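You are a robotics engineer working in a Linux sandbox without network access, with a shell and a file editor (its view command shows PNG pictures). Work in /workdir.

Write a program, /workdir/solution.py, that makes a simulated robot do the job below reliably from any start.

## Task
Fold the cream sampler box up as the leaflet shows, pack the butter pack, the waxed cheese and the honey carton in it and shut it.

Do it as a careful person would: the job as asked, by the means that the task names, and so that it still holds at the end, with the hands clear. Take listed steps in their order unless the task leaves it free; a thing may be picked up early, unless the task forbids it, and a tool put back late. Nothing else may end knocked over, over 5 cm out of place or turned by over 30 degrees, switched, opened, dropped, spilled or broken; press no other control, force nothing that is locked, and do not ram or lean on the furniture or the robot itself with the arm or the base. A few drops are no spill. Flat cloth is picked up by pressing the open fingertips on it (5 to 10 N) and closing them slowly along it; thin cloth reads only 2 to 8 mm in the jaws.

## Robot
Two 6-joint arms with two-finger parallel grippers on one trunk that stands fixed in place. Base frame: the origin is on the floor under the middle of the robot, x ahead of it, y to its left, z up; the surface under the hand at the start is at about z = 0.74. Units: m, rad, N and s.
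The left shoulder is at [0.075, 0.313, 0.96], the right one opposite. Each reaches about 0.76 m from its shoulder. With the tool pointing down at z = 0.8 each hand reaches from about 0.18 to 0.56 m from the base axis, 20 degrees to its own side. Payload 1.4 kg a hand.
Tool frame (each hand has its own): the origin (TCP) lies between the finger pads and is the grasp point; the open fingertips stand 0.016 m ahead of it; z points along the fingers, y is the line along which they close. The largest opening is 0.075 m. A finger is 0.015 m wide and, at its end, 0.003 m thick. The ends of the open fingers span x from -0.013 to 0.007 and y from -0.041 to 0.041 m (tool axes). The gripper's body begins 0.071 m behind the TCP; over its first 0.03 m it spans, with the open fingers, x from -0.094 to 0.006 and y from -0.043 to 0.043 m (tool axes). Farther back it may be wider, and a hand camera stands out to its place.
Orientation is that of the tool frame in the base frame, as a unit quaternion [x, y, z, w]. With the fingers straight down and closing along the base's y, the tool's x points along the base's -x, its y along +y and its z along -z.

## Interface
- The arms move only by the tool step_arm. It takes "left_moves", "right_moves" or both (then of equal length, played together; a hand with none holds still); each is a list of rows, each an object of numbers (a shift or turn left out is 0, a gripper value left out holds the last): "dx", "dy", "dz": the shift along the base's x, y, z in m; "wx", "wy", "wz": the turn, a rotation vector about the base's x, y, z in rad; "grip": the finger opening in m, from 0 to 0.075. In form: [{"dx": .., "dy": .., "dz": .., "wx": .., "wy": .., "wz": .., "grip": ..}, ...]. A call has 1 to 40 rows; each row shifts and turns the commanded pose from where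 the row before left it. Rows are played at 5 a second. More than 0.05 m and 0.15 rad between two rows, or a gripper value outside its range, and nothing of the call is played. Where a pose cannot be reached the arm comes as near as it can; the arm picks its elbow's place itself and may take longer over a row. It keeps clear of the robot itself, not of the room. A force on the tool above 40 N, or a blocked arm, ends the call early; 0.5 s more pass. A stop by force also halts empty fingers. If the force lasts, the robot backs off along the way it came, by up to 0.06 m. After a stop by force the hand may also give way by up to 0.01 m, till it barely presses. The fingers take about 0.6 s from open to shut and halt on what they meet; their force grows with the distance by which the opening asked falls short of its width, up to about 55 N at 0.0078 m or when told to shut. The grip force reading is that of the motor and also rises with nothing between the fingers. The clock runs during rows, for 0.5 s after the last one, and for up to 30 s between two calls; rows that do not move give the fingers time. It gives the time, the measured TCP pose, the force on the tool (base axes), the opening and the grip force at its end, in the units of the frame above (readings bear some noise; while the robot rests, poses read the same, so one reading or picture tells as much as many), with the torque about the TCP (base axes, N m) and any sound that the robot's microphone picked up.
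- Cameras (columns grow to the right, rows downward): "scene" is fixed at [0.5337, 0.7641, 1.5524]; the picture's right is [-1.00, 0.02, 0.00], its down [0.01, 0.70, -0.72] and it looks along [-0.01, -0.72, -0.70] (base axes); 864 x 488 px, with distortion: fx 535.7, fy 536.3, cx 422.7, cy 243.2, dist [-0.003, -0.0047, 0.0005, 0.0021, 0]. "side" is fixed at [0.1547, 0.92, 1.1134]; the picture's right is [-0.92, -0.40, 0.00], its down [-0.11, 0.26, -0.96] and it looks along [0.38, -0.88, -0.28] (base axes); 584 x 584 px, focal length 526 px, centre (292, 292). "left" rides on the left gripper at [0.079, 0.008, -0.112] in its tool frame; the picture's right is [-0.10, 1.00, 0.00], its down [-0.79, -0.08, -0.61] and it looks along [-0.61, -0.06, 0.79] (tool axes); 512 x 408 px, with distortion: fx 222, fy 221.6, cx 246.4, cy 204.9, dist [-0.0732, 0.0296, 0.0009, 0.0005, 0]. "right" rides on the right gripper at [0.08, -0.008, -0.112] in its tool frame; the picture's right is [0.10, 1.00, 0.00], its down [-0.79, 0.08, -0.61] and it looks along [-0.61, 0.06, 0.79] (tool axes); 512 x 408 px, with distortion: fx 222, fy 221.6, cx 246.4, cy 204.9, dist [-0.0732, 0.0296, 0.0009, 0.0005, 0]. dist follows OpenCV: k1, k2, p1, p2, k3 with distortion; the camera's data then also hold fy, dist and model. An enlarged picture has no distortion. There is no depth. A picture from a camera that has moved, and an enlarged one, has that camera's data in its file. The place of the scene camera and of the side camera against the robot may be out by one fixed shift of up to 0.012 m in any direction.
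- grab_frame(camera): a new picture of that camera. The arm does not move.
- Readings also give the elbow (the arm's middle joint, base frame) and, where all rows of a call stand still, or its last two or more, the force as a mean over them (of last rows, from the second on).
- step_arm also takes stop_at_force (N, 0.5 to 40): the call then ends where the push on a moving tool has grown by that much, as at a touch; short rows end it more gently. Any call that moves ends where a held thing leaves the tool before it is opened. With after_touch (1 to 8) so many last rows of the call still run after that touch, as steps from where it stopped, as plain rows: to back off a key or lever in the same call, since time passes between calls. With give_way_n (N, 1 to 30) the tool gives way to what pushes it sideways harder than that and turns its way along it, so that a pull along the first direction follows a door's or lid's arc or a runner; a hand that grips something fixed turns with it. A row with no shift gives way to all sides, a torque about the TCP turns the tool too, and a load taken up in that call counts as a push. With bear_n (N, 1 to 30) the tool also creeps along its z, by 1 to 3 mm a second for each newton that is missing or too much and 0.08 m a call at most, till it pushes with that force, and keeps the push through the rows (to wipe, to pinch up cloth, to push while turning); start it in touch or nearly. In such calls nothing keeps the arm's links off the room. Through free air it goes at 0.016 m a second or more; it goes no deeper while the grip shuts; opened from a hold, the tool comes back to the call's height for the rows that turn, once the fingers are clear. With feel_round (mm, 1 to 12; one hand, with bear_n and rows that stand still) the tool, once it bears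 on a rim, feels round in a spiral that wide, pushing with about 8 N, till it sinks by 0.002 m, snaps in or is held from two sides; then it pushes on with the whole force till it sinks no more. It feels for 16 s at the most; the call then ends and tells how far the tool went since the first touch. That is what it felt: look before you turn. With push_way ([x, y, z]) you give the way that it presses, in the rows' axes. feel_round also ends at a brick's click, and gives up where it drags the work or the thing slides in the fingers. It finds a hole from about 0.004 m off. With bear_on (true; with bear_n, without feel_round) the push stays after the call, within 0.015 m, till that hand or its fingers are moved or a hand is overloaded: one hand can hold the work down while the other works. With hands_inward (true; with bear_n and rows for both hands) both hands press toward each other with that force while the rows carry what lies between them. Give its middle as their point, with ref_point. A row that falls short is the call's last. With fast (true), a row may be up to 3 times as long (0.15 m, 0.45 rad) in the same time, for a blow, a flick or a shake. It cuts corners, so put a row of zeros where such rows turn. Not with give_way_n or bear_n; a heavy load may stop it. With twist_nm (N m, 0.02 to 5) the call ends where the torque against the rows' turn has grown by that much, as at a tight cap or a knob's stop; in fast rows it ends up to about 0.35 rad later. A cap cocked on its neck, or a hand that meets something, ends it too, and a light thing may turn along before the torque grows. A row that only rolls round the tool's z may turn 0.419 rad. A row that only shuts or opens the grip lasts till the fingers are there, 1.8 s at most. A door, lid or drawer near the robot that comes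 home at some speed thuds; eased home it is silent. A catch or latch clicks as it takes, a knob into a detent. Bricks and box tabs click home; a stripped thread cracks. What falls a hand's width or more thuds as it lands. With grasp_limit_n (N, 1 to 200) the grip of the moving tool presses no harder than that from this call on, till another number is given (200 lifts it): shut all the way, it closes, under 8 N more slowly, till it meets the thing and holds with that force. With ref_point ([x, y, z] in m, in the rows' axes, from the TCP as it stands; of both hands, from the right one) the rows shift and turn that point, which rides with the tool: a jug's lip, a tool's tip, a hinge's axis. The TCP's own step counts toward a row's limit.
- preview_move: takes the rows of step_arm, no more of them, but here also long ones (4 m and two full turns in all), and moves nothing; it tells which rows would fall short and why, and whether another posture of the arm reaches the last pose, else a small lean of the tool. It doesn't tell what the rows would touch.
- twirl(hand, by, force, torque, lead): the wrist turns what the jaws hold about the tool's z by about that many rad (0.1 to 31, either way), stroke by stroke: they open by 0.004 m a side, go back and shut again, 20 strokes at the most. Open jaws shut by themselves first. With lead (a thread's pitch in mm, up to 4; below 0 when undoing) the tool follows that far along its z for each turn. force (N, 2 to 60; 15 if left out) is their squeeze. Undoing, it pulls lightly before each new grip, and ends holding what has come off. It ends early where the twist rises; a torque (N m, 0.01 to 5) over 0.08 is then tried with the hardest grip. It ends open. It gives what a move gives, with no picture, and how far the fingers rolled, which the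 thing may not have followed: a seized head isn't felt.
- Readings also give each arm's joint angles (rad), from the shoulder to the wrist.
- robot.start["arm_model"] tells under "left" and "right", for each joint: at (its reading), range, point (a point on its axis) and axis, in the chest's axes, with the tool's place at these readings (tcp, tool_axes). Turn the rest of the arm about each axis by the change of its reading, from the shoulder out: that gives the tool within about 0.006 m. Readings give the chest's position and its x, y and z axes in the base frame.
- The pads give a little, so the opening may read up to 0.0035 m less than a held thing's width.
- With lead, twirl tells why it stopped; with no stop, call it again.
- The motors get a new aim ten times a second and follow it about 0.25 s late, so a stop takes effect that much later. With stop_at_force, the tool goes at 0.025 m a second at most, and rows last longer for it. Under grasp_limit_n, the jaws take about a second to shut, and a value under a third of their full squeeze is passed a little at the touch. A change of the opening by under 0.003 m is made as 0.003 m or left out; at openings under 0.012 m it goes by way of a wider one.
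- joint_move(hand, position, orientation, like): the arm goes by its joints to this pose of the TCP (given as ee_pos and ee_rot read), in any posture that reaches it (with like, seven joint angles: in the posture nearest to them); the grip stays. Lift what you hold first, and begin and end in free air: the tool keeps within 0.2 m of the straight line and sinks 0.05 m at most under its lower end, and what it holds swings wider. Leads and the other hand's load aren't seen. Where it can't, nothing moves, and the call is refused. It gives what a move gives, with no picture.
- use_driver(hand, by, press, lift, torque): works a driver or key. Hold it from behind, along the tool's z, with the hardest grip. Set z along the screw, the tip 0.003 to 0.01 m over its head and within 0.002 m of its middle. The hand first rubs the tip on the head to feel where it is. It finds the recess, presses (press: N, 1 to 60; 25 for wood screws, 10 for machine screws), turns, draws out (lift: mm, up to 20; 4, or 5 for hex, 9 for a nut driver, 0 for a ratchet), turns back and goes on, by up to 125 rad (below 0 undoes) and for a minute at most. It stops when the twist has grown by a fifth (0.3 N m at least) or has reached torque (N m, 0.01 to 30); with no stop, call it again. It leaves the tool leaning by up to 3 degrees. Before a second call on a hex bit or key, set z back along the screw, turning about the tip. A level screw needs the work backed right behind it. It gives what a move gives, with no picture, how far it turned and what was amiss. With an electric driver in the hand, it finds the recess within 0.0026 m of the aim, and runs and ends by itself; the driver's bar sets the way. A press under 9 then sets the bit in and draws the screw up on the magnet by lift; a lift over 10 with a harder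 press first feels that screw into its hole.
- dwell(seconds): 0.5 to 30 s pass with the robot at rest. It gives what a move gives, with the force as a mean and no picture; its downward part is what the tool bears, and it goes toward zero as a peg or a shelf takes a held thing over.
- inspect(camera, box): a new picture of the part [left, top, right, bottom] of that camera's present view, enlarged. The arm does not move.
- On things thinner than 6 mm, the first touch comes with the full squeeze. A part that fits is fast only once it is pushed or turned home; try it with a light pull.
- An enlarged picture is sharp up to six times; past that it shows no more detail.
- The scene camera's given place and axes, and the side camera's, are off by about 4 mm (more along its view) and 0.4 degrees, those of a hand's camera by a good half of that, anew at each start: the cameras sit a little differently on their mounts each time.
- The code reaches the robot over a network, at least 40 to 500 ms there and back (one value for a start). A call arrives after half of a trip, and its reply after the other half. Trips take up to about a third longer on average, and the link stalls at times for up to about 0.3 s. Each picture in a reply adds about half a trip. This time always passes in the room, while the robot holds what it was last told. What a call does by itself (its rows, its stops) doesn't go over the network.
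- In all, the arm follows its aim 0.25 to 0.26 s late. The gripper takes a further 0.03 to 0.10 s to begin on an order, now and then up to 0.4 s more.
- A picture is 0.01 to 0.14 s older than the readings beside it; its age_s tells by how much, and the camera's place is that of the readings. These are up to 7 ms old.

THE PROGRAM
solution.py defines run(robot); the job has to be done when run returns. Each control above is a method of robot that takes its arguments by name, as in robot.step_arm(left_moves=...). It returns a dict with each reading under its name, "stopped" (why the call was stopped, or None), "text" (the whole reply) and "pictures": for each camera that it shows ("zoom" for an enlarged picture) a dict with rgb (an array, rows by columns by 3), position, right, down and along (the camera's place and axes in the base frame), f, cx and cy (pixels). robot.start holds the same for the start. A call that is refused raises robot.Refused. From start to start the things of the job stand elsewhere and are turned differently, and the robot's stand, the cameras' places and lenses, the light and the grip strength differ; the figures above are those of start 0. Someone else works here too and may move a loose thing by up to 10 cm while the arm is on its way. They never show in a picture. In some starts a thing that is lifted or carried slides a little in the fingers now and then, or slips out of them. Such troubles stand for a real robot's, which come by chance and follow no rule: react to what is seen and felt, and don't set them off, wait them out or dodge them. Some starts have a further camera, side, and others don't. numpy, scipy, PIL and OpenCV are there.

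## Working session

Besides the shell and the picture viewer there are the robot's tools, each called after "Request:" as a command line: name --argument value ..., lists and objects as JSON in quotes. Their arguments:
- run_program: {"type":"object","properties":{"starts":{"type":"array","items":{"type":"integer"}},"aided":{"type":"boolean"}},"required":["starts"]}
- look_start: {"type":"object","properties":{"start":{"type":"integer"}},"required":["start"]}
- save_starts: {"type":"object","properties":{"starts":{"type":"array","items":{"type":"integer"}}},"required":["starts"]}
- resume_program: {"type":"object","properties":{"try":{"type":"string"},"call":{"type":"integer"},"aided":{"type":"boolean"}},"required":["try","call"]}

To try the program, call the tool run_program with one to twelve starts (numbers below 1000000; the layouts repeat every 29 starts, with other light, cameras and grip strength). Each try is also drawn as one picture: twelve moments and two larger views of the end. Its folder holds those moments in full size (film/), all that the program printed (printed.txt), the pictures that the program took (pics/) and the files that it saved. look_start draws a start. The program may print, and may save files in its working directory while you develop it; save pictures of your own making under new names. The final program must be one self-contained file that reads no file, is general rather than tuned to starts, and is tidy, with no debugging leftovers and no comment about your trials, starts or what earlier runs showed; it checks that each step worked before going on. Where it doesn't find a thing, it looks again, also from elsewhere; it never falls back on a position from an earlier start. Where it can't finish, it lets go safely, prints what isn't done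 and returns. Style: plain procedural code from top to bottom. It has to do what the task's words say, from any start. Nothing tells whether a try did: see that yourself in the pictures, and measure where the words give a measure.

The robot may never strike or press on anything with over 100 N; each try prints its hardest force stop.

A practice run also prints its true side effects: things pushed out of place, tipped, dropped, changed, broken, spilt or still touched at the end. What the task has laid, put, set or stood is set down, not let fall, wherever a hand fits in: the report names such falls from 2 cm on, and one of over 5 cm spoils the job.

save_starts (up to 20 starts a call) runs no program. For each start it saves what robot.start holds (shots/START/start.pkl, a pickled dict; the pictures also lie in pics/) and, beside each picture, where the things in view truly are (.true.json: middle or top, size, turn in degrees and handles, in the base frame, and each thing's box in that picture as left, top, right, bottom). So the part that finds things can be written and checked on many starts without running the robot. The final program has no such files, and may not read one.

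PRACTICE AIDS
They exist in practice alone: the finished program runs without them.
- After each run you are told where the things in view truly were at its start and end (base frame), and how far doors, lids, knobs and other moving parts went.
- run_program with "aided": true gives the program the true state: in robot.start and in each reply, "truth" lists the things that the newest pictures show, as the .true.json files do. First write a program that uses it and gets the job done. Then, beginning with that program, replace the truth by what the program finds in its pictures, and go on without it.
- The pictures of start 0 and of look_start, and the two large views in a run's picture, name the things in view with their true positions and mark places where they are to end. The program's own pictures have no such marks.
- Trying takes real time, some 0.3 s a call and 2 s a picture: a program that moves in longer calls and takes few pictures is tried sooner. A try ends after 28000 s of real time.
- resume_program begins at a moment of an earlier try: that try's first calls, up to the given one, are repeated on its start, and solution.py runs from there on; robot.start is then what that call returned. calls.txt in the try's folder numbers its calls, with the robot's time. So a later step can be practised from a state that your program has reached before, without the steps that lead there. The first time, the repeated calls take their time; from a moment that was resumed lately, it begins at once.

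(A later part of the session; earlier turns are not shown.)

```bash
cd /workdir; cat v/parts/3_prepare.py
```

```text
# ---------------------------------------------------------------- learning the arms and the table

MIDDLE = 53 * U
ASIDE = {'left': 390, 'right': 335}
# Places of the left fingertips, and the hand's roll, for pictures of the flat blank; the right hand mirrors them.
FIRST_LOOKS = [((310, 80, 280), 0), ((340, 260, 210), 0), ((400, 140, 190), -75), ((310, 150, 160), 35)]
SECOND_LOOKS = [((340, -20, 90), 0), ((350, 170, 130), 0), ((330, 90, 120), -125), ((420, 130, 110), -20)]


def find_blank():
    """Look for the flat blank all over the table, with either hand."""
    for hand, eye, target in (('left', (310, 80, 280), (410, 0, 0)), ('right', (310, -80, 280), (410, 0, 0)),
                              ('left', (300, 150, 300), (480, 100, 0)), ('right', (300, -150, 300), (480, -100, 0))):
        stand_by(OTHER[hand])
        S.box = np.array([450.0, 0, 0])
        fit = locate_blank(look(hand, np.array(eye), np.array(target)), range(0, 360, 6), 330)
        if fit and fit.count > 120:
            S.box = fit.box
            return
    raise Trouble('the flat box is not to be seen')


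def calibrate(rounds):
    """Fit both arms' errors, and the blank's place in each round, to the camera poses seen; give each one's miss."""
    play_of_joints = np.diag(np.r_[[0.6] * 3, [0.002] * 3] ** -2)
    sightings = []
    for number, fits in enumerate(rounds):
        for fit in fits:
            edges = 3 * fit.information[:6, :6] + 1e-6 * np.eye(6)
            weight = np.linalg.cholesky(np.linalg.inv(np.linalg.inv(edges) + np.linalg.inv(play_of_joints))).T
            sightings.append((number, fit, weight))

    def misses(values):
        errors, boxes = dict(zip(HANDS, USUAL + values[:48].reshape(2, 24) * SPREAD)), values[48:].reshape(-1, 3)
        rows = []
        for number, fit, weight in sightings:
            eye, axes = camera_pose(fit, errors[fit.hand])
            back = yaw(fit.box[2] - boxes[number, 2])
            eye = back @ (eye - np.r_[boxes[number, :2], 0]) + np.r_[fit.box[:2], 0]
            rows.append(weight @ np.r_[eye - fit.eye, rotation_vector(back @ axes @ fit.axes.T)])
        ends = [fit.focal * apex_direction(fit, errors[fit.hand]) + fit.centre - fit.apex
                for _, fit, _ in sightings if fit.apex is not None]
        return np.r_[np.ravel(rows), np.ravel(ends) / 2, values[:48]]

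    start = np.r_[np.ravel([(S.errors[hand] - USUAL) / SPREAD for hand in HANDS]),
                  np.ravel([fits[0].box for fits in rounds])]
    result = least_squares(misses, start, method='lm', ftol=1e-4)
    S.errors = dict(zip(HANDS, USUAL + result.x[:48].reshape(2, 24) * SPREAD))
    S.box = result.x[-3:]
    return np.linalg.norm(result.fun[:6 * len(sightings)].reshape(-1, 6), axis=1)


def learn_arms(looks):
    """Picture the flat blank from several poses of each hand, and learn from that how the arms truly stand."""
    fits = []
    for hand, some in (('left', looks[:2]), ('right', looks), ('left', looks[2:])):
        stand_by(OTHER[hand])
        for eye, roll in some:
            target = np.clip(to_room(MIDDLE), (300, -80, 0), (450, 80, 0))
            view = look(hand, np.array(eye) * (1, SIGN[hand], 1), target, SIGN[hand] * roll)
            fit = locate_blank(view, (), 0) or locate_blank(view, S.box[2] + np.arange(-24, 25, 6), 130)
            fits += [fit] if fit else []
    if min(sum(fit.hand == hand for fit in fits) for hand in HANDS) < 3:
        raise Trouble('the flat box is not seen well enough')
    errors = S.errors
    if calibrate(S.rounds + [fits]).max() > 7:
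        S.errors = errors
        raise Trouble('the pictures of the flat box do not agree')
    S.rounds.append(fits)
    for hand in HANDS:
        aim_at_motors(hand, S.aim[hand].angles, 0)


def map_table():
    """Find where the table is, how near its edge comes and where the room on it ends."""
    views = [look_aside(hand) for hand in HANDS] + S.rounds[0]
    S.free = np.zeros(PLAN.shape[:2], np.uint8)
    for view in views:
        view.eye, view.axes = camera_pose(view, S.errors[view.hand])
        S.free |= (sample(view.table, project(view, PLAN)) > 0.9) & (np.linalg.norm(PLAN - view.eye, axis=2) < 700)
    S.free = cv2.morphologyEx(S.free, cv2.MORPH_OPEN, np.ones((5, 5)))
    ahead = PLAN[0, :, 0]
    S.near = ahead[np.argmax(S.free.sum(0) > 60)]
    for name in ITEMS:
        places = [place for place in (locate_item(view, name) for view in views) if place]
        S.items[name] = min(places, key=lambda place: place[1])[0] if places else search_item(name)
        cv2.circle(S.free, np.int32((S.items[name][:2] - PLAN_ORIGIN) / CELL), 75 // CELL, 1, -1)
    S.free |= cv2.dilate(shadow(1e5 * UP, S.box, S.creases), np.ones((9, 9)))
    blocked = (S.free[abs(PLAN[:, 0, 1]) < 250] == 0).sum(0) > 12
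    S.far = ahead[np.argmax((blocked & (ahead > 550)) | (ahead > 850))]


def survey():
    find_blank()
    learn_arms(FIRST_LOOKS)
    map_table()


# ---------------------------------------------------------------- handling the things

def look_aside(hand, side=320):
    stand_by(OTHER[hand])
    return look(hand, np.array([300, SIGN[hand] * min(side, 380), 290]), np.array([400, SIGN[hand] * side, 0]))


def search_item(name):
    """Look over the table from one place after another until a thing is found."""
    for side in (320, 150, 450, 0):
        for hand in HANDS:
            place = locate_item(look_aside(hand, side), name)
            if place:
                return place[0]
    raise Trouble(f'the {name} is not to be seen')


def hand_for(place):
    return min(HANDS, key=lambda hand: np.linalg.norm(place[:2] - S.arm[hand].points[0, :2]))


def grip_cost(hand, name, heading):
    """How ill a heading of the hand suits a thing: the reach it lacks, and how near a finger comes to others."""
    middle = np.r_[S.items[name][:2], 0]
    cost = out_of_reach(hand, middle + 10 * UP, yaw(heading) @ DOWN) + abs(heading) / 30
    for neighbour in ITEMS.keys() - {name}:
        outline = cv2.convexHull(np.float32(item_corners(neighbour, S.items[neighbour])[:, :2]))
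        for side in (-42, 42):
            finger = middle + yaw(heading) @ (5, side, 0)
            cost += 3 * max(0, 14 + cv2.pointPolygonTest(outline, tuple(finger[:2]), True))
    return cost


def grip_headings(name):
    period = ITEMS[name].period
    return [heading for heading in wrap(S.items[name][2], period) + period * np.arange(-10, 11) if abs(heading) < 150]


def hover_over(name):
    """Hold an open hand just over a thing, until a picture from there finds it in place; give hand and heading."""
    for _ in range(4):
        hand, last = hand_for(S.items[name]), S.items[name][:2]
        heading = min(grip_headings(name), key=lambda angle: grip_cost(hand, name, angle))
        stand_by(OTHER[hand])
        travel(hand, way(np.r_[last, 70], yaw(heading) @ DOWN, 75))
        move(hand, 2 * WAIT)
        place = locate_item(picture(hand), name)
        S.items[name] = place[0] if place else search_item(name)
        twist = wrap(S.items[name][2] - heading, ITEMS[name].period)
        if place and np.linalg.norm(S.items[name][:2] - last) < 12 and abs(twist) < 8:
            return hand, heading + twist
    raise Trouble(f'the {name} is not seen clearly')


def fetch(hand, name, heading, end, final):
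    """Grip a thing and carry it low over the table, till it hangs over `end` with the hand at a final heading."""
    item, start = ITEMS[name], np.r_[S.items[name][:2], 10]
    move(hand, [way(start + 40 * UP, yaw(heading) @ DOWN), way(start)] + WAIT, step=12)
    turn = tool_pose(hand, S.aim[hand].angles, S.errors[hand])[1]
    move(hand, [way(turn=turn, grip=0)] + 5 * WAIT, grasp_limit_n=item.force)
    if abs(width(hand) - item.width) > 6:
        raise Trouble(f'the {name} is not in the fingers')
    S.carrying = True
    line = np.linspace(start, end, 20)[:, :2]
    crowded = any(np.linalg.norm(line - S.items[other][:2], axis=1).min() < 95 for other in ITEMS.keys() - {name})
    lift = (42 if crowded else 12) * UP
    move(hand, [way(start + lift), way(end + lift, yaw(final - heading) @ turn)], step=20)


def put_down(hand, name):
    """Open the fingers off a thing that stands where the hand is, and rise."""
    if abs(width(hand) - ITEMS[name].width) > 6:
        raise Trouble(f'the {name} has slipped out')
    S.carrying, aim = False, S.aim[hand]
    point = aim.tcp + aim.turn @ TIP
    move(hand, [way(grip=min(width(hand) + 16, 75))] + 3 * WAIT + [way(point + 70 * UP)], step=15, grasp_limit_n=200)
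    S.items[name] = np.r_[point[:2], np.degrees(np.arctan2(-aim.turn[0, 1], aim.turn[1, 1]))]


def parking_place(name, hand):
    """The nearest spot beside the work that is bare table and clear of the other things."""
    room = cv2.distanceTransform(S.free, cv2.DIST_L2, 5) * CELL
    side, ahead = SIGN[hand] * PLAN[..., 1], PLAN[..., 0]
    cost = (np.maximum(side - ASIDE[hand] - 30, 4 * (ASIDE[hand] + 30 - side)) + 4 * np.maximum(0, 45 - room)
            + 0.1 * np.linalg.norm(PLAN[..., :2] - S.items[name][:2], axis=2) + np.maximum(0, abs(ahead - 385) - 95))
    for neighbour in ITEMS.keys() - {name}:
        cost += 3 * np.maximum(0, 115 - np.linalg.norm(PLAN[..., :2] - S.items[neighbour][:2], axis=2))
    return PLAN[np.unravel_index(cost.argmin(), cost.shape)]


def park(name):
    """Set a thing down beside the work, square to the table."""
    hand, heading = hover_over(name)
    end = parking_place(name, hand) + 10 * UP
    fetch(hand, name, heading, end, 0)
    move(hand, [way(end + 8 * UP), way(end, push=-UP)] + WAIT, step=6)
    put_down(hand, name)


def in_the_way(name):
    place = S.items[name]
    hand = hand_for(place)
    return (SIGN[hand] * place[1] < ASIDE[hand]
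            or min(out_of_reach(hand, np.r_[place[:2], 10], yaw(angle) @ DOWN) for angle in grip_headings(name)) > 2)


def clear_table():
    """Move the things out of the room that folding and turning the box takes, the outermost first."""
    for name in sorted(ITEMS, key=lambda name: -abs(S.items[name][1])):
        if in_the_way(name):
            park(name)


# ---------------------------------------------------------------- moving the box

def watch_box(hand, loose=(), target=MIDDLE, height=250):
    """Find the box, and the angles of its loose creases, from above; failing that, from other places."""
    for hand, side, rise in ((hand, 50, 0), (OTHER[hand], 70, 30), (hand, 170, 40), (OTHER[hand], 170, 40)):
        stand_by(OTHER[hand])
        middle = to_room(target)
        eye = np.array([np.clip(middle[0] - 20, 300, 370), middle[1] + SIGN[hand] * side, height + rise])
        view = look(hand, eye, middle)
        if locate_box(view, loose):
            return view
    raise Trouble('the box is not to be seen')


def lengthwise():
    """The box's place with the lid pointing away from the robot and the floor on the table."""
    return np.array([max(min(330, S.far - 320), S.near + 55, 275), 0, 0])


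def drag_blank(shift, angle):
    """Press two fingertips on the flat blank, far apart and over the table, shift its middle and turn it about that."""
    middle, force = to_room(MIDDLE), 6
    card = cv2.morphologyEx(shadow(1e5 * UP, S.box, S.creases), cv2.MORPH_CLOSE, np.ones((3, 3)))
    spots = PLAN[cv2.erode(card, np.ones((11, 11))) > 0]

    def carried(points, part):
        return middle + part * shift + (points - middle) @ yaw(part * angle).T + 3 * UP

    strokes = {}
    for hand in HANDS:
        cost = np.linalg.norm(carried(spots, 0.5) - carried(middle, 0.5) - SIGN[hand] * 165 * V, axis=1)
        for place in (carried(spots, 0), carried(spots, 1)):
            cost += 5 * np.maximum(0, max(S.near + 20, 260) - place[:, 0])
            cost += 2 * np.maximum(0, np.linalg.norm((place - S.arm[hand].points[0])[:, :2], axis=1) - 470)
        spot = spots[cost.argmin()]
        strokes[hand] = []
        for part in np.linspace(0, 1, 9):
            ahead = carried(spot, part + 0.01) - carried(spot, part)
            strokes[hand].append(way(carried(spot, part), push=force * (0.6 * ahead / np.linalg.norm(ahead) - UP)))
        travel(hand, way(carried(spot, 0) + 15 * UP, lean(SIGN[hand] * V, 10, DOWN), 0))
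    move('left', *([way(strokes[hand][0].point, push=-force * UP)] for hand in HANDS), step=5)
    move('left', *(strokes[hand] + 2 * WAIT for hand in HANDS), step=14)
    move('left', *([way(push=-force * UP), way(push=ZERO), way(strokes[hand][-1].point + 50 * UP)] for hand in HANDS))
    S.box = np.r_[(middle + shift - yaw(S.box[2] + angle) @ MIDDLE)[:2], S.box[2] + angle]


def square_blank():
    """Slide the flat blank, stroke by stroke, until it lies lengthwise before the robot."""
    for _ in range(12):
        watch_box('left')
        shift, angle = np.r_[lengthwise()[:2], 0] + MIDDLE - to_room(MIDDLE), -wrap(S.box[2])
        if np.linalg.norm(shift) < 12 and abs(angle) < 4:
            return
        drag_blank(shift, np.clip(angle, -55, 55) if np.linalg.norm(shift) < 70 or abs(angle) < 25 else 0)
    raise Trouble('the flat box does not come to its place')
```

```bash
cd /workdir; cat v/parts/5_lid.py v/parts/9_run.py; cat v/dev.py
```

```text
# ---------------------------------------------------------------- folding the lid

BACK = np.array([66.5, 0, 1.5])
GRIP_ON_FRONT = np.array([-63.0, 0, 35])


def on_lid(wall, lid, reach, outside=0):
    """A point on the lid, for the angles of the back wall and of the lid."""
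    return (BACK + 51.3 * swing(U, UP, wall) + reach * swing(U, UP, wall + lid)
            + outside * swing(U, UP, wall + lid - 90))


def lid_turn(angle):
    return lean(U, angle, across(U))


def grip_front_wall():
    stand_by('left')
    travel('right', at(GRIP_ON_FRONT + 40 * UP, lid_turn(0), 36))
    move('right', [at(GRIP_ON_FRONT)], step=15)
    pinch('right', 'front wall', 5, 13)


def raise_back():
    """Lift the box to get a finger under the lid, and raise back wall and lid, which then stay off the table."""
    watch_box('right', ['back wall'])
    if S.creases['back wall'] + S.creases['lid'] > 9:
        return
    grip_front_wall()
    travel('left', at(305 * U + 60 * UP, lid_turn(48), 0))
    move('right', [at(GRIP_ON_FRONT + 14 * UP, lid_turn(-7), push=UP)] + WAIT)
    move('left', [at(302 * U + 8 * UP), at(260 * U + 8 * UP)], step=15)

    def under(angle):
        return at(on_lid(angle, 0, 142), lid_turn(np.interp(angle, (10, 60), (50, 60))), push=swing(UP, -U, angle))

    move('left', [under(5), under(10)], [at(GRIP_ON_FRONT, lid_turn(0), push=ZERO), at(push=-6 * UP)])
    move('left', [under(angle) for angle in range(15, 61, 5)] + 3 * WAIT)
    move('left', [under(angle) for angle in range(60, 11, -8)] + [at(312 * U + 40 * UP, push=ZERO)], [at(push=ZERO)])
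    move('right', [at(grip=36)] + 2 * WAIT + [at(GRIP_ON_FRONT + 60 * UP)])
    expect('left', {'back wall': 16}, 8)


def fold_rim(hand, hinge, out, held, tilt, top):
    """Slip a finger under a wing or the flap, pin the lid to the table with the other hand, and sweep it over."""
    def over_lid(angle, push=ZERO):
        point = on_lid(angle, 0, held[0] - 117.8) + held[1] * V + 1.5 * UP
        return at(point, lean(-out, tilt, across(out)), 0, push)

    other = OTHER[hand]
    stand_by(other)
    slip_under(hand, hinge, out, 29)
    travel(other, over_lid(45))
    move(other, [over_lid(angle) for angle in (35, 25, 15, 8)] + [over_lid(0, -3 * UP), at(push=-20 * UP)],
         step=9, ramp=6)
    sweep(hand, hinge, out, 29, top, 12)
    move(other, [at(push=ZERO)] + [over_lid(angle) for angle in (10, 20, 30, 40, 50)], ramp=8)


def fold_flap():
    """Fold the flap only a little past square: it must stay springy to hold the lid shut."""
    watch_box('left', ['flap'])
    for top in (102, 114):
        if S.creases['flap'] < 48:
            fold_rim('left', 240 * U + 1.5 * UP, U, (170, 0), 25, top)
            expect('right', {'flap': 55}, 25)


def fold_wing(hand):
    """Fold a wing flat on the lid, so that it rests just past square."""
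    name, out = hand + ' wing', SIGN[hand] * V
    watch_box(hand, [name])
    if S.creases[name] < 85:
        fold_rim(hand, 190 * U + 97.3 * out + 1.5 * UP, out, (172, -35 * SIGN[hand]), 15, 168)
        expect(OTHER[hand], {name: 99}, 14)


# ---------------------------------------------------------------- packing

# For each thing: where across the box it is let down, and where it is then slid to.
SLOTS = {'butter pack': (0, 0), 'waxed cheese': (60, 54), 'honey carton': (-60, -53)}


def seen_in_slot(view, name):
    """Whether a thing's colour spans most of the place where it belongs in the box."""
    low, high = ITEMS[name].warm
    colour = ((view.warm < 0.62) & (view.pale > 0.7) if name == 'waxed cheese'
              else (view.warm > low) & (view.warm < high) & (view.pale < 0.74))
    disc = np.array([radius * swing(U, V, angle) for radius in range(10, 30, 2) for angle in range(0, 360, 6)])
    pixels = project(view, to_room(np.array([3, SLOTS[name][1], 35])) + disc[None])
    seen = disc[sample(colour, pixels)[0] > 0.5, :2]
    return len(seen) > 40 and cv2.contourArea(cv2.convexHull(np.float32(seen))) > 1400


def pack(name):
    """Bring a thing to the side of the box, lift it over the wall and set it into its place."""
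    if seen_in_slot(watch_box('left', target=ZERO), name):
        return
    hand, heading = hover_over(name)
    final = wrap(S.box[2]) - (0 if name == 'butter pack' else SIGN[hand] * 90)
    beside, above, end = (to_room(np.array([3, side, 14])) for side in (SIGN[hand] * 170, *SLOTS[name]))
    fetch(hand, name, heading, beside, final)
    move(hand, [way(beside + 58 * UP), way(above + 58 * UP), way(above + 44 * UP)] + WAIT, step=20)
    move(hand, [way(above), way(end), way(end - UP, push=-UP)] + WAIT, step=7)
    put_down(hand, name)
    if not seen_in_slot(watch_box(hand, target=ZERO), name):
        raise Trouble(f'the {name} is not in its place')


# ---------------------------------------------------------------- shutting

def on_flap(wall, lid, flap, reach):
    return on_lid(wall, lid, 122.2) + reach * swing(U, UP, wall + lid + flap) + 1.5 * swing(U, UP, wall + lid + flap - 90)


def raised(slope):
    """The angles of back wall and lid at a slope of the lid: the wall gives first, until it stands upright."""
    wall = min(slope - S.creases['lid'], 90)
    return wall, slope - wall


def stand_lid_up():
    """Raise the back wall and the lid from behind; while they lie low, the box is held by its front wall for that."""
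    def behind(slope, force):
        return at(on_lid(*raised(slope), max(70, 102 - 0.62 * slope), 3), lid_turn(55), push=force * swing(UP, -U, slope))

    low = S.creases['back wall'] + S.creases['lid'] < 60
    if low:
        grip_front_wall()
        travel('left', at(295 * U + 60 * UP, lid_turn(55), 0))
        move('left', [at(280 * U + 20 * UP), at(200 * U + 16 * UP)], [at(push=-5 * UP)])
        move('left', [behind(*stage) for stage in ((20, 1), (35, 1), (50, 1), (65, 1.5), (80, 1.5), (100, 2), (115, 3))]
             + WAIT, [at(push=2 * U - 5 * UP)], step=15)
        move('left', [behind(107, 1)], [at(push=ZERO)])
        move('right', [at(grip=28)] + 2 * WAIT + [at(GRIP_ON_FRONT + 40 * UP), at(-105 * U + 130 * UP)])
    else:
        travel('left', at(190 * U + 110 * UP, lid_turn(55), 0))
        move('left', [behind(slope, 1) for slope in (80, 95, 107)], step=10)
    travel('right', at(on_flap(*raised(104), S.creases['flap'], 26) + 25 * UP, lid_turn(0), 40, finger=-U), 220)


def back_the_box():
    """Bear the lid halfway down by its flap, and set the left fingers behind the box, on the table and at the wall."""
    move('right', [at(on_flap(*raised(slope), flap, 27), push=-down * UP, finger=-U) for slope, flap, down
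                   in ((104, S.creases['flap'], 0), (118, 60, 1.5), (128, 62, 1.7), (137, 64, 1.7))] + WAIT, step=10)
    move('left', [at(125 * U + 120 * UP, push=ZERO), at(150 * U + 30 * UP, lid_turn(38), 70, finger=U),
                  at(138 * U + 10 * UP, finger=U)], step=20)
    move('left', [at(120 * U + 6 * UP, finger=U), at(120 * U, push=-3 * UP, finger=U), at(push=-15 * UP)], step=7)


def lower_lid(*stages):
    """Lead one finger on the lid and one on the flap through stages; give the height that is left."""
    for lid, flap, reach, inward in stages:
        rear = on_lid(90, lid, 70, 1.5)
        span = rear - on_flap(90, lid, flap, reach) - inward * U
        turn = lid_turn(-np.degrees(np.arctan2(span[2], span[0])))
        lag = bear(rear, turn, np.linalg.norm(span), U, (0, 0, -13), (6, 0, -1.5))
    return -lag[2]


def tuck_flap():
    """Bend the flap in as the lid comes down; where it lands on the front wall, rise and bend it farther."""
    lower_lid((54, 78, 28, 1), (58, 92, 28, 2))
    for inward in (4, 7, 10):
        lower_lid((62, 100, 28, inward), (66, 104, 28, inward), (69, 104, 28, inward), (72, 102, 27, inward))
        if lower_lid((76, 100, 23, inward), (81, 97, 14, inward / 2)) < 7:
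            lower_lid((86, 93, 5, -3), (90, 90, -4, -5))
            return
        move('right', [at(push=3 * U - 2 * UP)])
    raise Trouble('the flap does not go in')


def shut():
    """Shut the lid with its flap inside the front wall, and see that it stays shut."""
    watch_box('right', ['back wall', 'lid'])
    stand_lid_up()
    back_the_box()
    S.creases.update({'back wall': 50, 'lid': 45})
    tuck_flap()
    move('right', 5 * WAIT + [at(push=ZERO), at(10 * U + 125 * UP, finger=U), at(-140 * U + 220 * UP)], step=20, ramp=8)
    move('left', [at(push=ZERO), at(160 * U + 30 * UP, finger=U), at(280 * U + 200 * UP)], ramp=8)
    call('dwell', seconds=10)
    expect('left', {'back wall': 90, 'lid': 90}, 8)


# ---------------------------------------------------------------- the job

def begin(robot):
    S.robot, S.reading, S.heard, S.carrying = robot, robot.start, '', False
    S.arm = {hand: read_arm_model(hand) for hand in HANDS}
    S.mount = {hand: read_mount(hand) for hand in HANDS}
    S.errors = {hand: USUAL for hand in HANDS}
    S.tint = {hand: (1, 1, 120) for hand in HANDS}
    S.aim, S.adrift, S.items, S.rounds = {}, set(), {}, []
    S.box, S.creases = np.array([450.0, 0, 0]), dict.fromkeys(CREASES, 0.0)
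    S.near, S.far = 0, 900
    for hand in HANDS:
        aim_at_motors(hand, motor_angles(hand), width(hand))


def attempt(step, *arguments):
    """Do a step; where it goes wrong, let go and do it anew. Tell whether it was done."""
    for _ in range(4):
        try:
            step(*arguments)
            return True
        except (Trouble, S.robot.Refused) as trouble:
            print(f'{step.__name__}: {trouble}')
            let_go()
    return False


STEPS = [('finding the box and the things', survey),
         ('making room', clear_table),
         ('laying the box square', square_blank),
         ('measuring the box', learn_arms, SECOND_LOOKS),
         ('the right side', fold_side, 'right'),
         ('the left side', fold_side, 'left'),
         ('the right back ear', fold_back_ear, 'right'),
         ('the left back ear', fold_back_ear, 'left'),
         ('turning the box', turn_box, CROSSWISE),
         ('the left front ear', fold_front_ear, 'left'),
         ('the right front ear', fold_front_ear, 'right'),
         ('the front wall', fold_front),
         ('the back wall', raise_back),
         ('the flap', fold_flap),
         ('turning the box back', lambda: turn_box(lengthwise())),
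         ('the left wing', fold_wing, 'left'),
         ('the right wing', fold_wing, 'right'),
         *((f'packing the {name}', pack, name) for name in SLOTS),
         ('turning the box for shutting', turn_box, CROSSWISE),
         ('shutting the box', shut)]


def run(robot):
    begin(robot)
    let_go()
    for number, (_, *step) in enumerate(STEPS):
        if not attempt(*step):
            print('Not done:', ', '.join(name for name, *_ in STEPS[number:]))
            return
    stand_by('left')
    print('The box is folded, packed and shut.')
"""dev harness: wraps the robot, logs truth against estimates, checkpoints"""
import sys,pickle,glob,os,time,traceback,copy,numpy as np
sys.path.insert(0,'/workdir/v')
import main as M
S=M.S
np.set_printoptions(precision=1,suppress=True,linewidth=220)
SH={'right side':'Rs','left side':'Ls','right front ear':'Rfe','left front ear':'Lfe','right back ear':'Rbe','left back ear':'Lbe','front wall':'fw','wall top':'wt','inner wall':'iw','back wall':'bw','lid':'lid','right lid wing':'Rw','left lid wing':'Lw','lid flap':'fl','right wing':'Rw','left wing':'Lw','flap':'fl'}
D=M.Record(n=0,truth={},f=None,t=None,ang={},gauge=np.zeros(3),step='')
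def log(*a): print(*a,file=D.f,flush=True)
def tbox():
    t=D.truth.get('cream sampler box'); return np.array([t['centre'][0]*1000,t['centre'][1]*1000,t['yaw']+90]) if t else np.zeros(3)
def angs(a,keys=None): return ' '.join(f'{k}={v:.0f}' for k,v in a.items() if abs(v)>1.5 and (keys is None or k in keys))
class Proxy:
    def __init__(s,r): s._r=r; s.start=r.start; s.Refused=r.Refused; s.note(r.start)
    def note(s,r):
        for t in r.get('truth') or []:
            D.truth[t['name']]=t
            if 'now' in t: D.ang[SH[t['name'][18:]]]=t['now']
    def __getattr__(s,k):
        def f(**kw):
            D.n+=1
            try: r=getattr(s._r,k)(**kw)
            except s.Refused as e: log(D.n,'REFUSED',k,e); raise
            s.note(r)
            for key in r:
                if 'reach' in key or key=='heard' or (key=='stopped' and r[key]): log(' ',D.n,'*',where(),key,r[key])
            return r
        return f
def where():
    st=[f for f in traceback.extract_stack() if not f.filename.endswith('dev.py') and f.name not in('call','play','move','travel','picture','look','attempt')]
    return f'{st[-1].name}:{st[-1].lineno}'
def wrapf(name,after):
    f=getattr(M,name)
    def g(*a,**k):
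        r=f(*a,**k); after(r,*a,**k); return r
    g.__name__=name; setattr(M,name,g)
def after_move(r,hand,path,other=(),**k):
    o=f'{D.n} {where()}'
    for h in ([hand,M.OTHER[hand]] if other else [hand]):
        a=S.aim[h]; tip=M.fingertip(h); want=M.to_box(a.tcp+a.turn@M.finger_offset(a.jaw,a.grip))
        o+=f" {h[0].upper()}{tip} e{want-tip} F{M.yaw(-S.box[2])@S.reading[h+'_contact_force']} w{M.width(h):.1f}"+(f"/{S.reading[h+'_finger_force']:.0f}N" if M.width(h)>1 and S.reading[h+'_finger_force']>2 else '')
    b=tbox()+D.gauge; t=D.truth.get('cream sampler box',{})
    ch={k:v for k,v in D.ang.items() if abs(v-D.last.get(k,0))>1.5}; D.last.update(ch)
    for n in M.ITEMS:
        q=D.truth.get(n)
        if q:
            c=np.r_[np.array(q['centre'])*1000-(0,0,740),q.get('yaw',0),q.get('tilt',0)]
            if np.abs(c-D.last.get(n,0))[[0,1,2,4]].max()>2.5: o+=f' {n[:3]}{c.round().astype(int)}'; D.last[n]=c
    print(o,'box',M.to_box(np.r_[b[:2],0])[:2],round(M.wrap(b[2]-S.box[2])),*([f"tilt{t['tilt']}"] if t.get('tilt') else []),' '.join(f'{k}={v:.0f}' for k,v in ch.items()),file=D.t,flush=True)
def after_box(r,view,loose=()):
    d=S.box-tbox()-D.gauge; d[2]=M.wrap(d[2]); est={SH[k]:v for k,v in S.creases.items()}
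    log(' ',D.n,'box',view.hand[0],'ok' if r else 'FAIL',f'{D.fit.share:.2f}/{D.fit.count}',S.box,'err',d,' '.join(f'{k}={est[k]:.0f}/{D.ang.get(k,0):.0f}' for k in est if abs(est[k]-D.ang.get(k,0))>6 or k in [SH[x] for x in loose]))
def after_cal(r,rounds):
    D.gauge=S.box-tbox(); D.gauge[2]=M.wrap(D.gauge[2]); log(' ',D.n,'cal',r,'gauge',D.gauge)
def after_item(r,name):
    t=D.truth[name]; log(' ',D.n,name[:6],S.items[name],'err',S.items[name][:2]-D.gauge[:2]-np.array(t['centre'][:2])*1000,round(M.wrap(S.items[name][2]-t.get('yaw',0),M.ITEMS[name].period)))
def items():
    b=tbox(); o=''
    for n in M.ITEMS:
        t=D.truth.get(n)
        if t: o+=f" {n[:3]}{M.yaw(-b[2])@(np.array(t['centre'])*1000-np.r_[b[:2],740])}"+(f"tilt{t['tilt']}" if t.get('tilt') else '')
    return o
def install():
    wrapf('move',after_move); wrapf('locate_box',after_box); wrapf('calibrate',after_cal); wrapf('hover_over',after_item)
    wrapf('fit_outline',lambda r,*a:setattr(D,'fit',r))
    wrapf('locate_blank',lambda r,v,*a:r or log(' ',D.n,'blank FAIL',v.hand,D.fit.share,D.fit.count))
    wrapf('map_table',lambda r:(log('  near',S.near,'far',S.far),[after_item(0,n) for n in M.ITEMS]))
    M.print=lambda *a:log(' ',D.n,'!!',*a)
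def save():
    st={k:v for k,v in vars(S).items() if k not in('robot','reading','watched')}; st['reading']={k:v for k,v in S.reading.items() if k!='pictures'}
    st['rounds']=[[M.Record(**{k:v for k,v in vars(f).items() if k not in('green','warm','pale','bright','table','card')}) for f in r] for r in S.rounds]
    pickle.dump((st,{k:v for k,v in vars(D).items() if k not in('f','t','fit')}),open(f'ck_{D.n}.pkl','wb'))
def once(step,*a):
    try: step(*a); return True
    except M.Trouble as e: log(' ',D.n,'!!',e); return False
def run(robot,resume=None,first=0,last=99,steps=None,single=False):
    D.f=open('log.txt','w'); D.t=open('trace.txt','w'); D.last={}; install(); px=Proxy(robot)
    try:
        if robot.start['time']>0:
            for f in sorted(glob.glob('/workdir/runs/*/ck_*.pkl'))[::-1]:
                st,d=pickle.load(open(f,'rb'))
                if abs(st['reading']['time']-robot.start['time'])<.11 and all(np.allclose(st['reading'][k],robot.start[k],atol=2e-3) for k in('left_ee_pos','right_ee_pos')): break
            else: raise Exception('no checkpoint')
            if not first: first=[int(l.split()[1]) for l in open(os.path.dirname(f)+'/log.txt') if l.startswith('==') and f" n={d['n']} " in l][0]+1
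            vars(S).update(st); vars(D).update(d); S.robot=px; S.adrift=getattr(S,'adrift',set()); S.carrying=False
        else: M.begin(px); M.let_go()
        for i,(name,*step) in list(enumerate(steps or M.STEPS))[first:last+1]:
            t=time.process_time(); ok=(once if single else M.attempt)(*step); save()
            log(f'== {i} {name} {"ok" if ok else "FAILED"} n={D.n} t={S.reading["time"]:.0f} cpu={time.process_time()-t:.0f}',tbox(),angs(D.ang),items() if 'pack' in name or 'shut' in name else '')
            if not ok: break
    except Exception: log(traceback.format_exc()[-1500:])
```

```bash
cd /workdir; grep -n "def seat_tabs" -A22 v/snap/main_094.py; cat v/sh.py; cat v/sum.py
```

```text
1187:def seat_tabs():
1188-    """Shut the fingers on both walls, then bear down while the pinch eases, so that the tabs drop into their slots."""
1189-    move('right', [at(on_inner_wall(droop), front_turn(0), grip, 2 * U - force * UP, U)
1190-                   for droop, grip, force in ((45, 35, 13), (55, 30, 12), (65, 24, 10), (75, 18, 8))] + WAIT, step=5)
1191-    move('right', [at(FRONT + 4 * U + 16 * UP, grip=0, push=-5 * UP)])
1192-    pinch('right', 'rolled wall', 5, 12)
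1193-    move('right', [at(push=-18 * UP)] + 2 * WAIT)
1194-    for force in (30, 20, 14, 9, 5, 3):
1195-        move('right', 4 * WAIT, grasp_limit_n=force)
1196-    move('right', [at(grip=30, push=ZERO)] + 2 * WAIT + [at(FRONT + 4 * U + 100 * UP)], ramp=8, grasp_limit_n=200)
1197-    S.creases.update({'wall top': 70, 'inner wall': 90})
1198-
1199-
1200-def click_tabs():
1201-    travel('right', at(FRONT + 10 * U + 72 * UP, front_turn(0), 0))
1202-    move('right', 2 * WAIT + [at(FRONT + 11 * U + 54 * UP, push=-4 * UP), at(push=-28 * UP)] + 2 * WAIT, step=6, ramp=2)
1203-    move('right', [at(push=ZERO), at(FRONT + 10 * U + 100 * UP)], ramp=8)
1204-
1205-
1206-def fold_front():
1207-    """Raise the front wall, roll the inner wall over the ears and lock its tabs in the floor."""
1208-    watch_box('right', ['front wall'], BEFORE_FRONT)
1209-    fresh = S.creases['wall top'] < 50 and S.creases['front wall'] < 22
"""sh.py [run number|-] : logs of all starts of a run.  sh.py RUN_startN t A B : trace lines A..B.  sh.py RUN p n n n : picture montage"""
import sys,glob,cv2,numpy as np,os
a=sys.argv[1:]; last=sorted(glob.glob('/workdir/runs/*'))[-1].split('/')[-1][:3]
key=a[0] if a and a[0]!='-' else last; key=key.replace('-',last)
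ds=sorted(glob.glob(f'/workdir/runs/{key}'+('' if 'start' in key else '*')))
if len(a)<2 or a[1]=='s':
    for d in ds:
        print('#',d.split('/')[-1]); L=open(d+'/log.txt').read().splitlines()
        if len(a)>1: L=[l for l in L if l.startswith('==') and ('FAILED' in l or l==[x for x in L if x.startswith('==')][-1]) or '!!' in l or 'FAIL' in l or ' * ' in l and 'click' not in l or 'Error' in l]
        print('\n'.join(l[:230] for l in L))
elif a[1]=='t':
    for d in ds:
        print('#',d.split('/')[-1])
        for l in open(d+'/trace.txt'):
            if (a[2].isdigit() and int(a[2])<=int(l.split()[0])<=int(a[3])) or (not a[2].isdigit() and l.split()[1].split(':')[0] in a[2:]): print(' '.join(l.split()).replace('[ ','[').replace(' ]',']'))
else:
    fs=[f for d in ds for f in sorted(glob.glob(d+'/pics/*.png')) if len(a)==2 or int(os.path.basename(f).split('_')[0]) in map(int,a[2:])]
    Hh=408 if len(fs)<=6 else 255; rows=[[]]
    for f in fs:
        im=cv2.imread(f); im=cv2.resize(im,(int(im.shape[1]*Hh/im.shape[0]),Hh),interpolation=cv2.INTER_AREA); cv2.putText(im,os.path.basename(f)[:-4],(3,15),0,.5,(0,255,0),2)
        if sum(i.shape[1] for i in rows[-1])+im.shape[1]>1600: rows.append([])
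        rows[-1].append(im)
    rows=[np.hstack(r) for r in rows]; Wd=max(r.shape[1] for r in rows)
    cv2.imwrite('/workdir/w/a.png',np.vstack([np.pad(r,((0,0),(0,Wd-r.shape[1]),(0,0))) for r in rows]))
"""short summary of a run: troubles and the last step line of each start"""
import sys,glob,re
runs=sorted(glob.glob('/workdir/runs/*')); n=sys.argv[1] if len(sys.argv)>1 else runs[-1].split('/')[-1][:3]
for r in [r for r in runs if r.split('/')[-1].startswith(n)]:
    L=open(r+'/log.txt').read().splitlines(); print('#',r.split('/')[-1])
    for l in L:
        if re.search(r'!!|FAIL|REFUSED|Error| \* ',l) and 'click' not in l and not l.startswith('=='): print(re.sub(r'\(the readings.*|; the commanded.*','',l)[:150])
    print([l for l in L if l.startswith('==')][-1])
```

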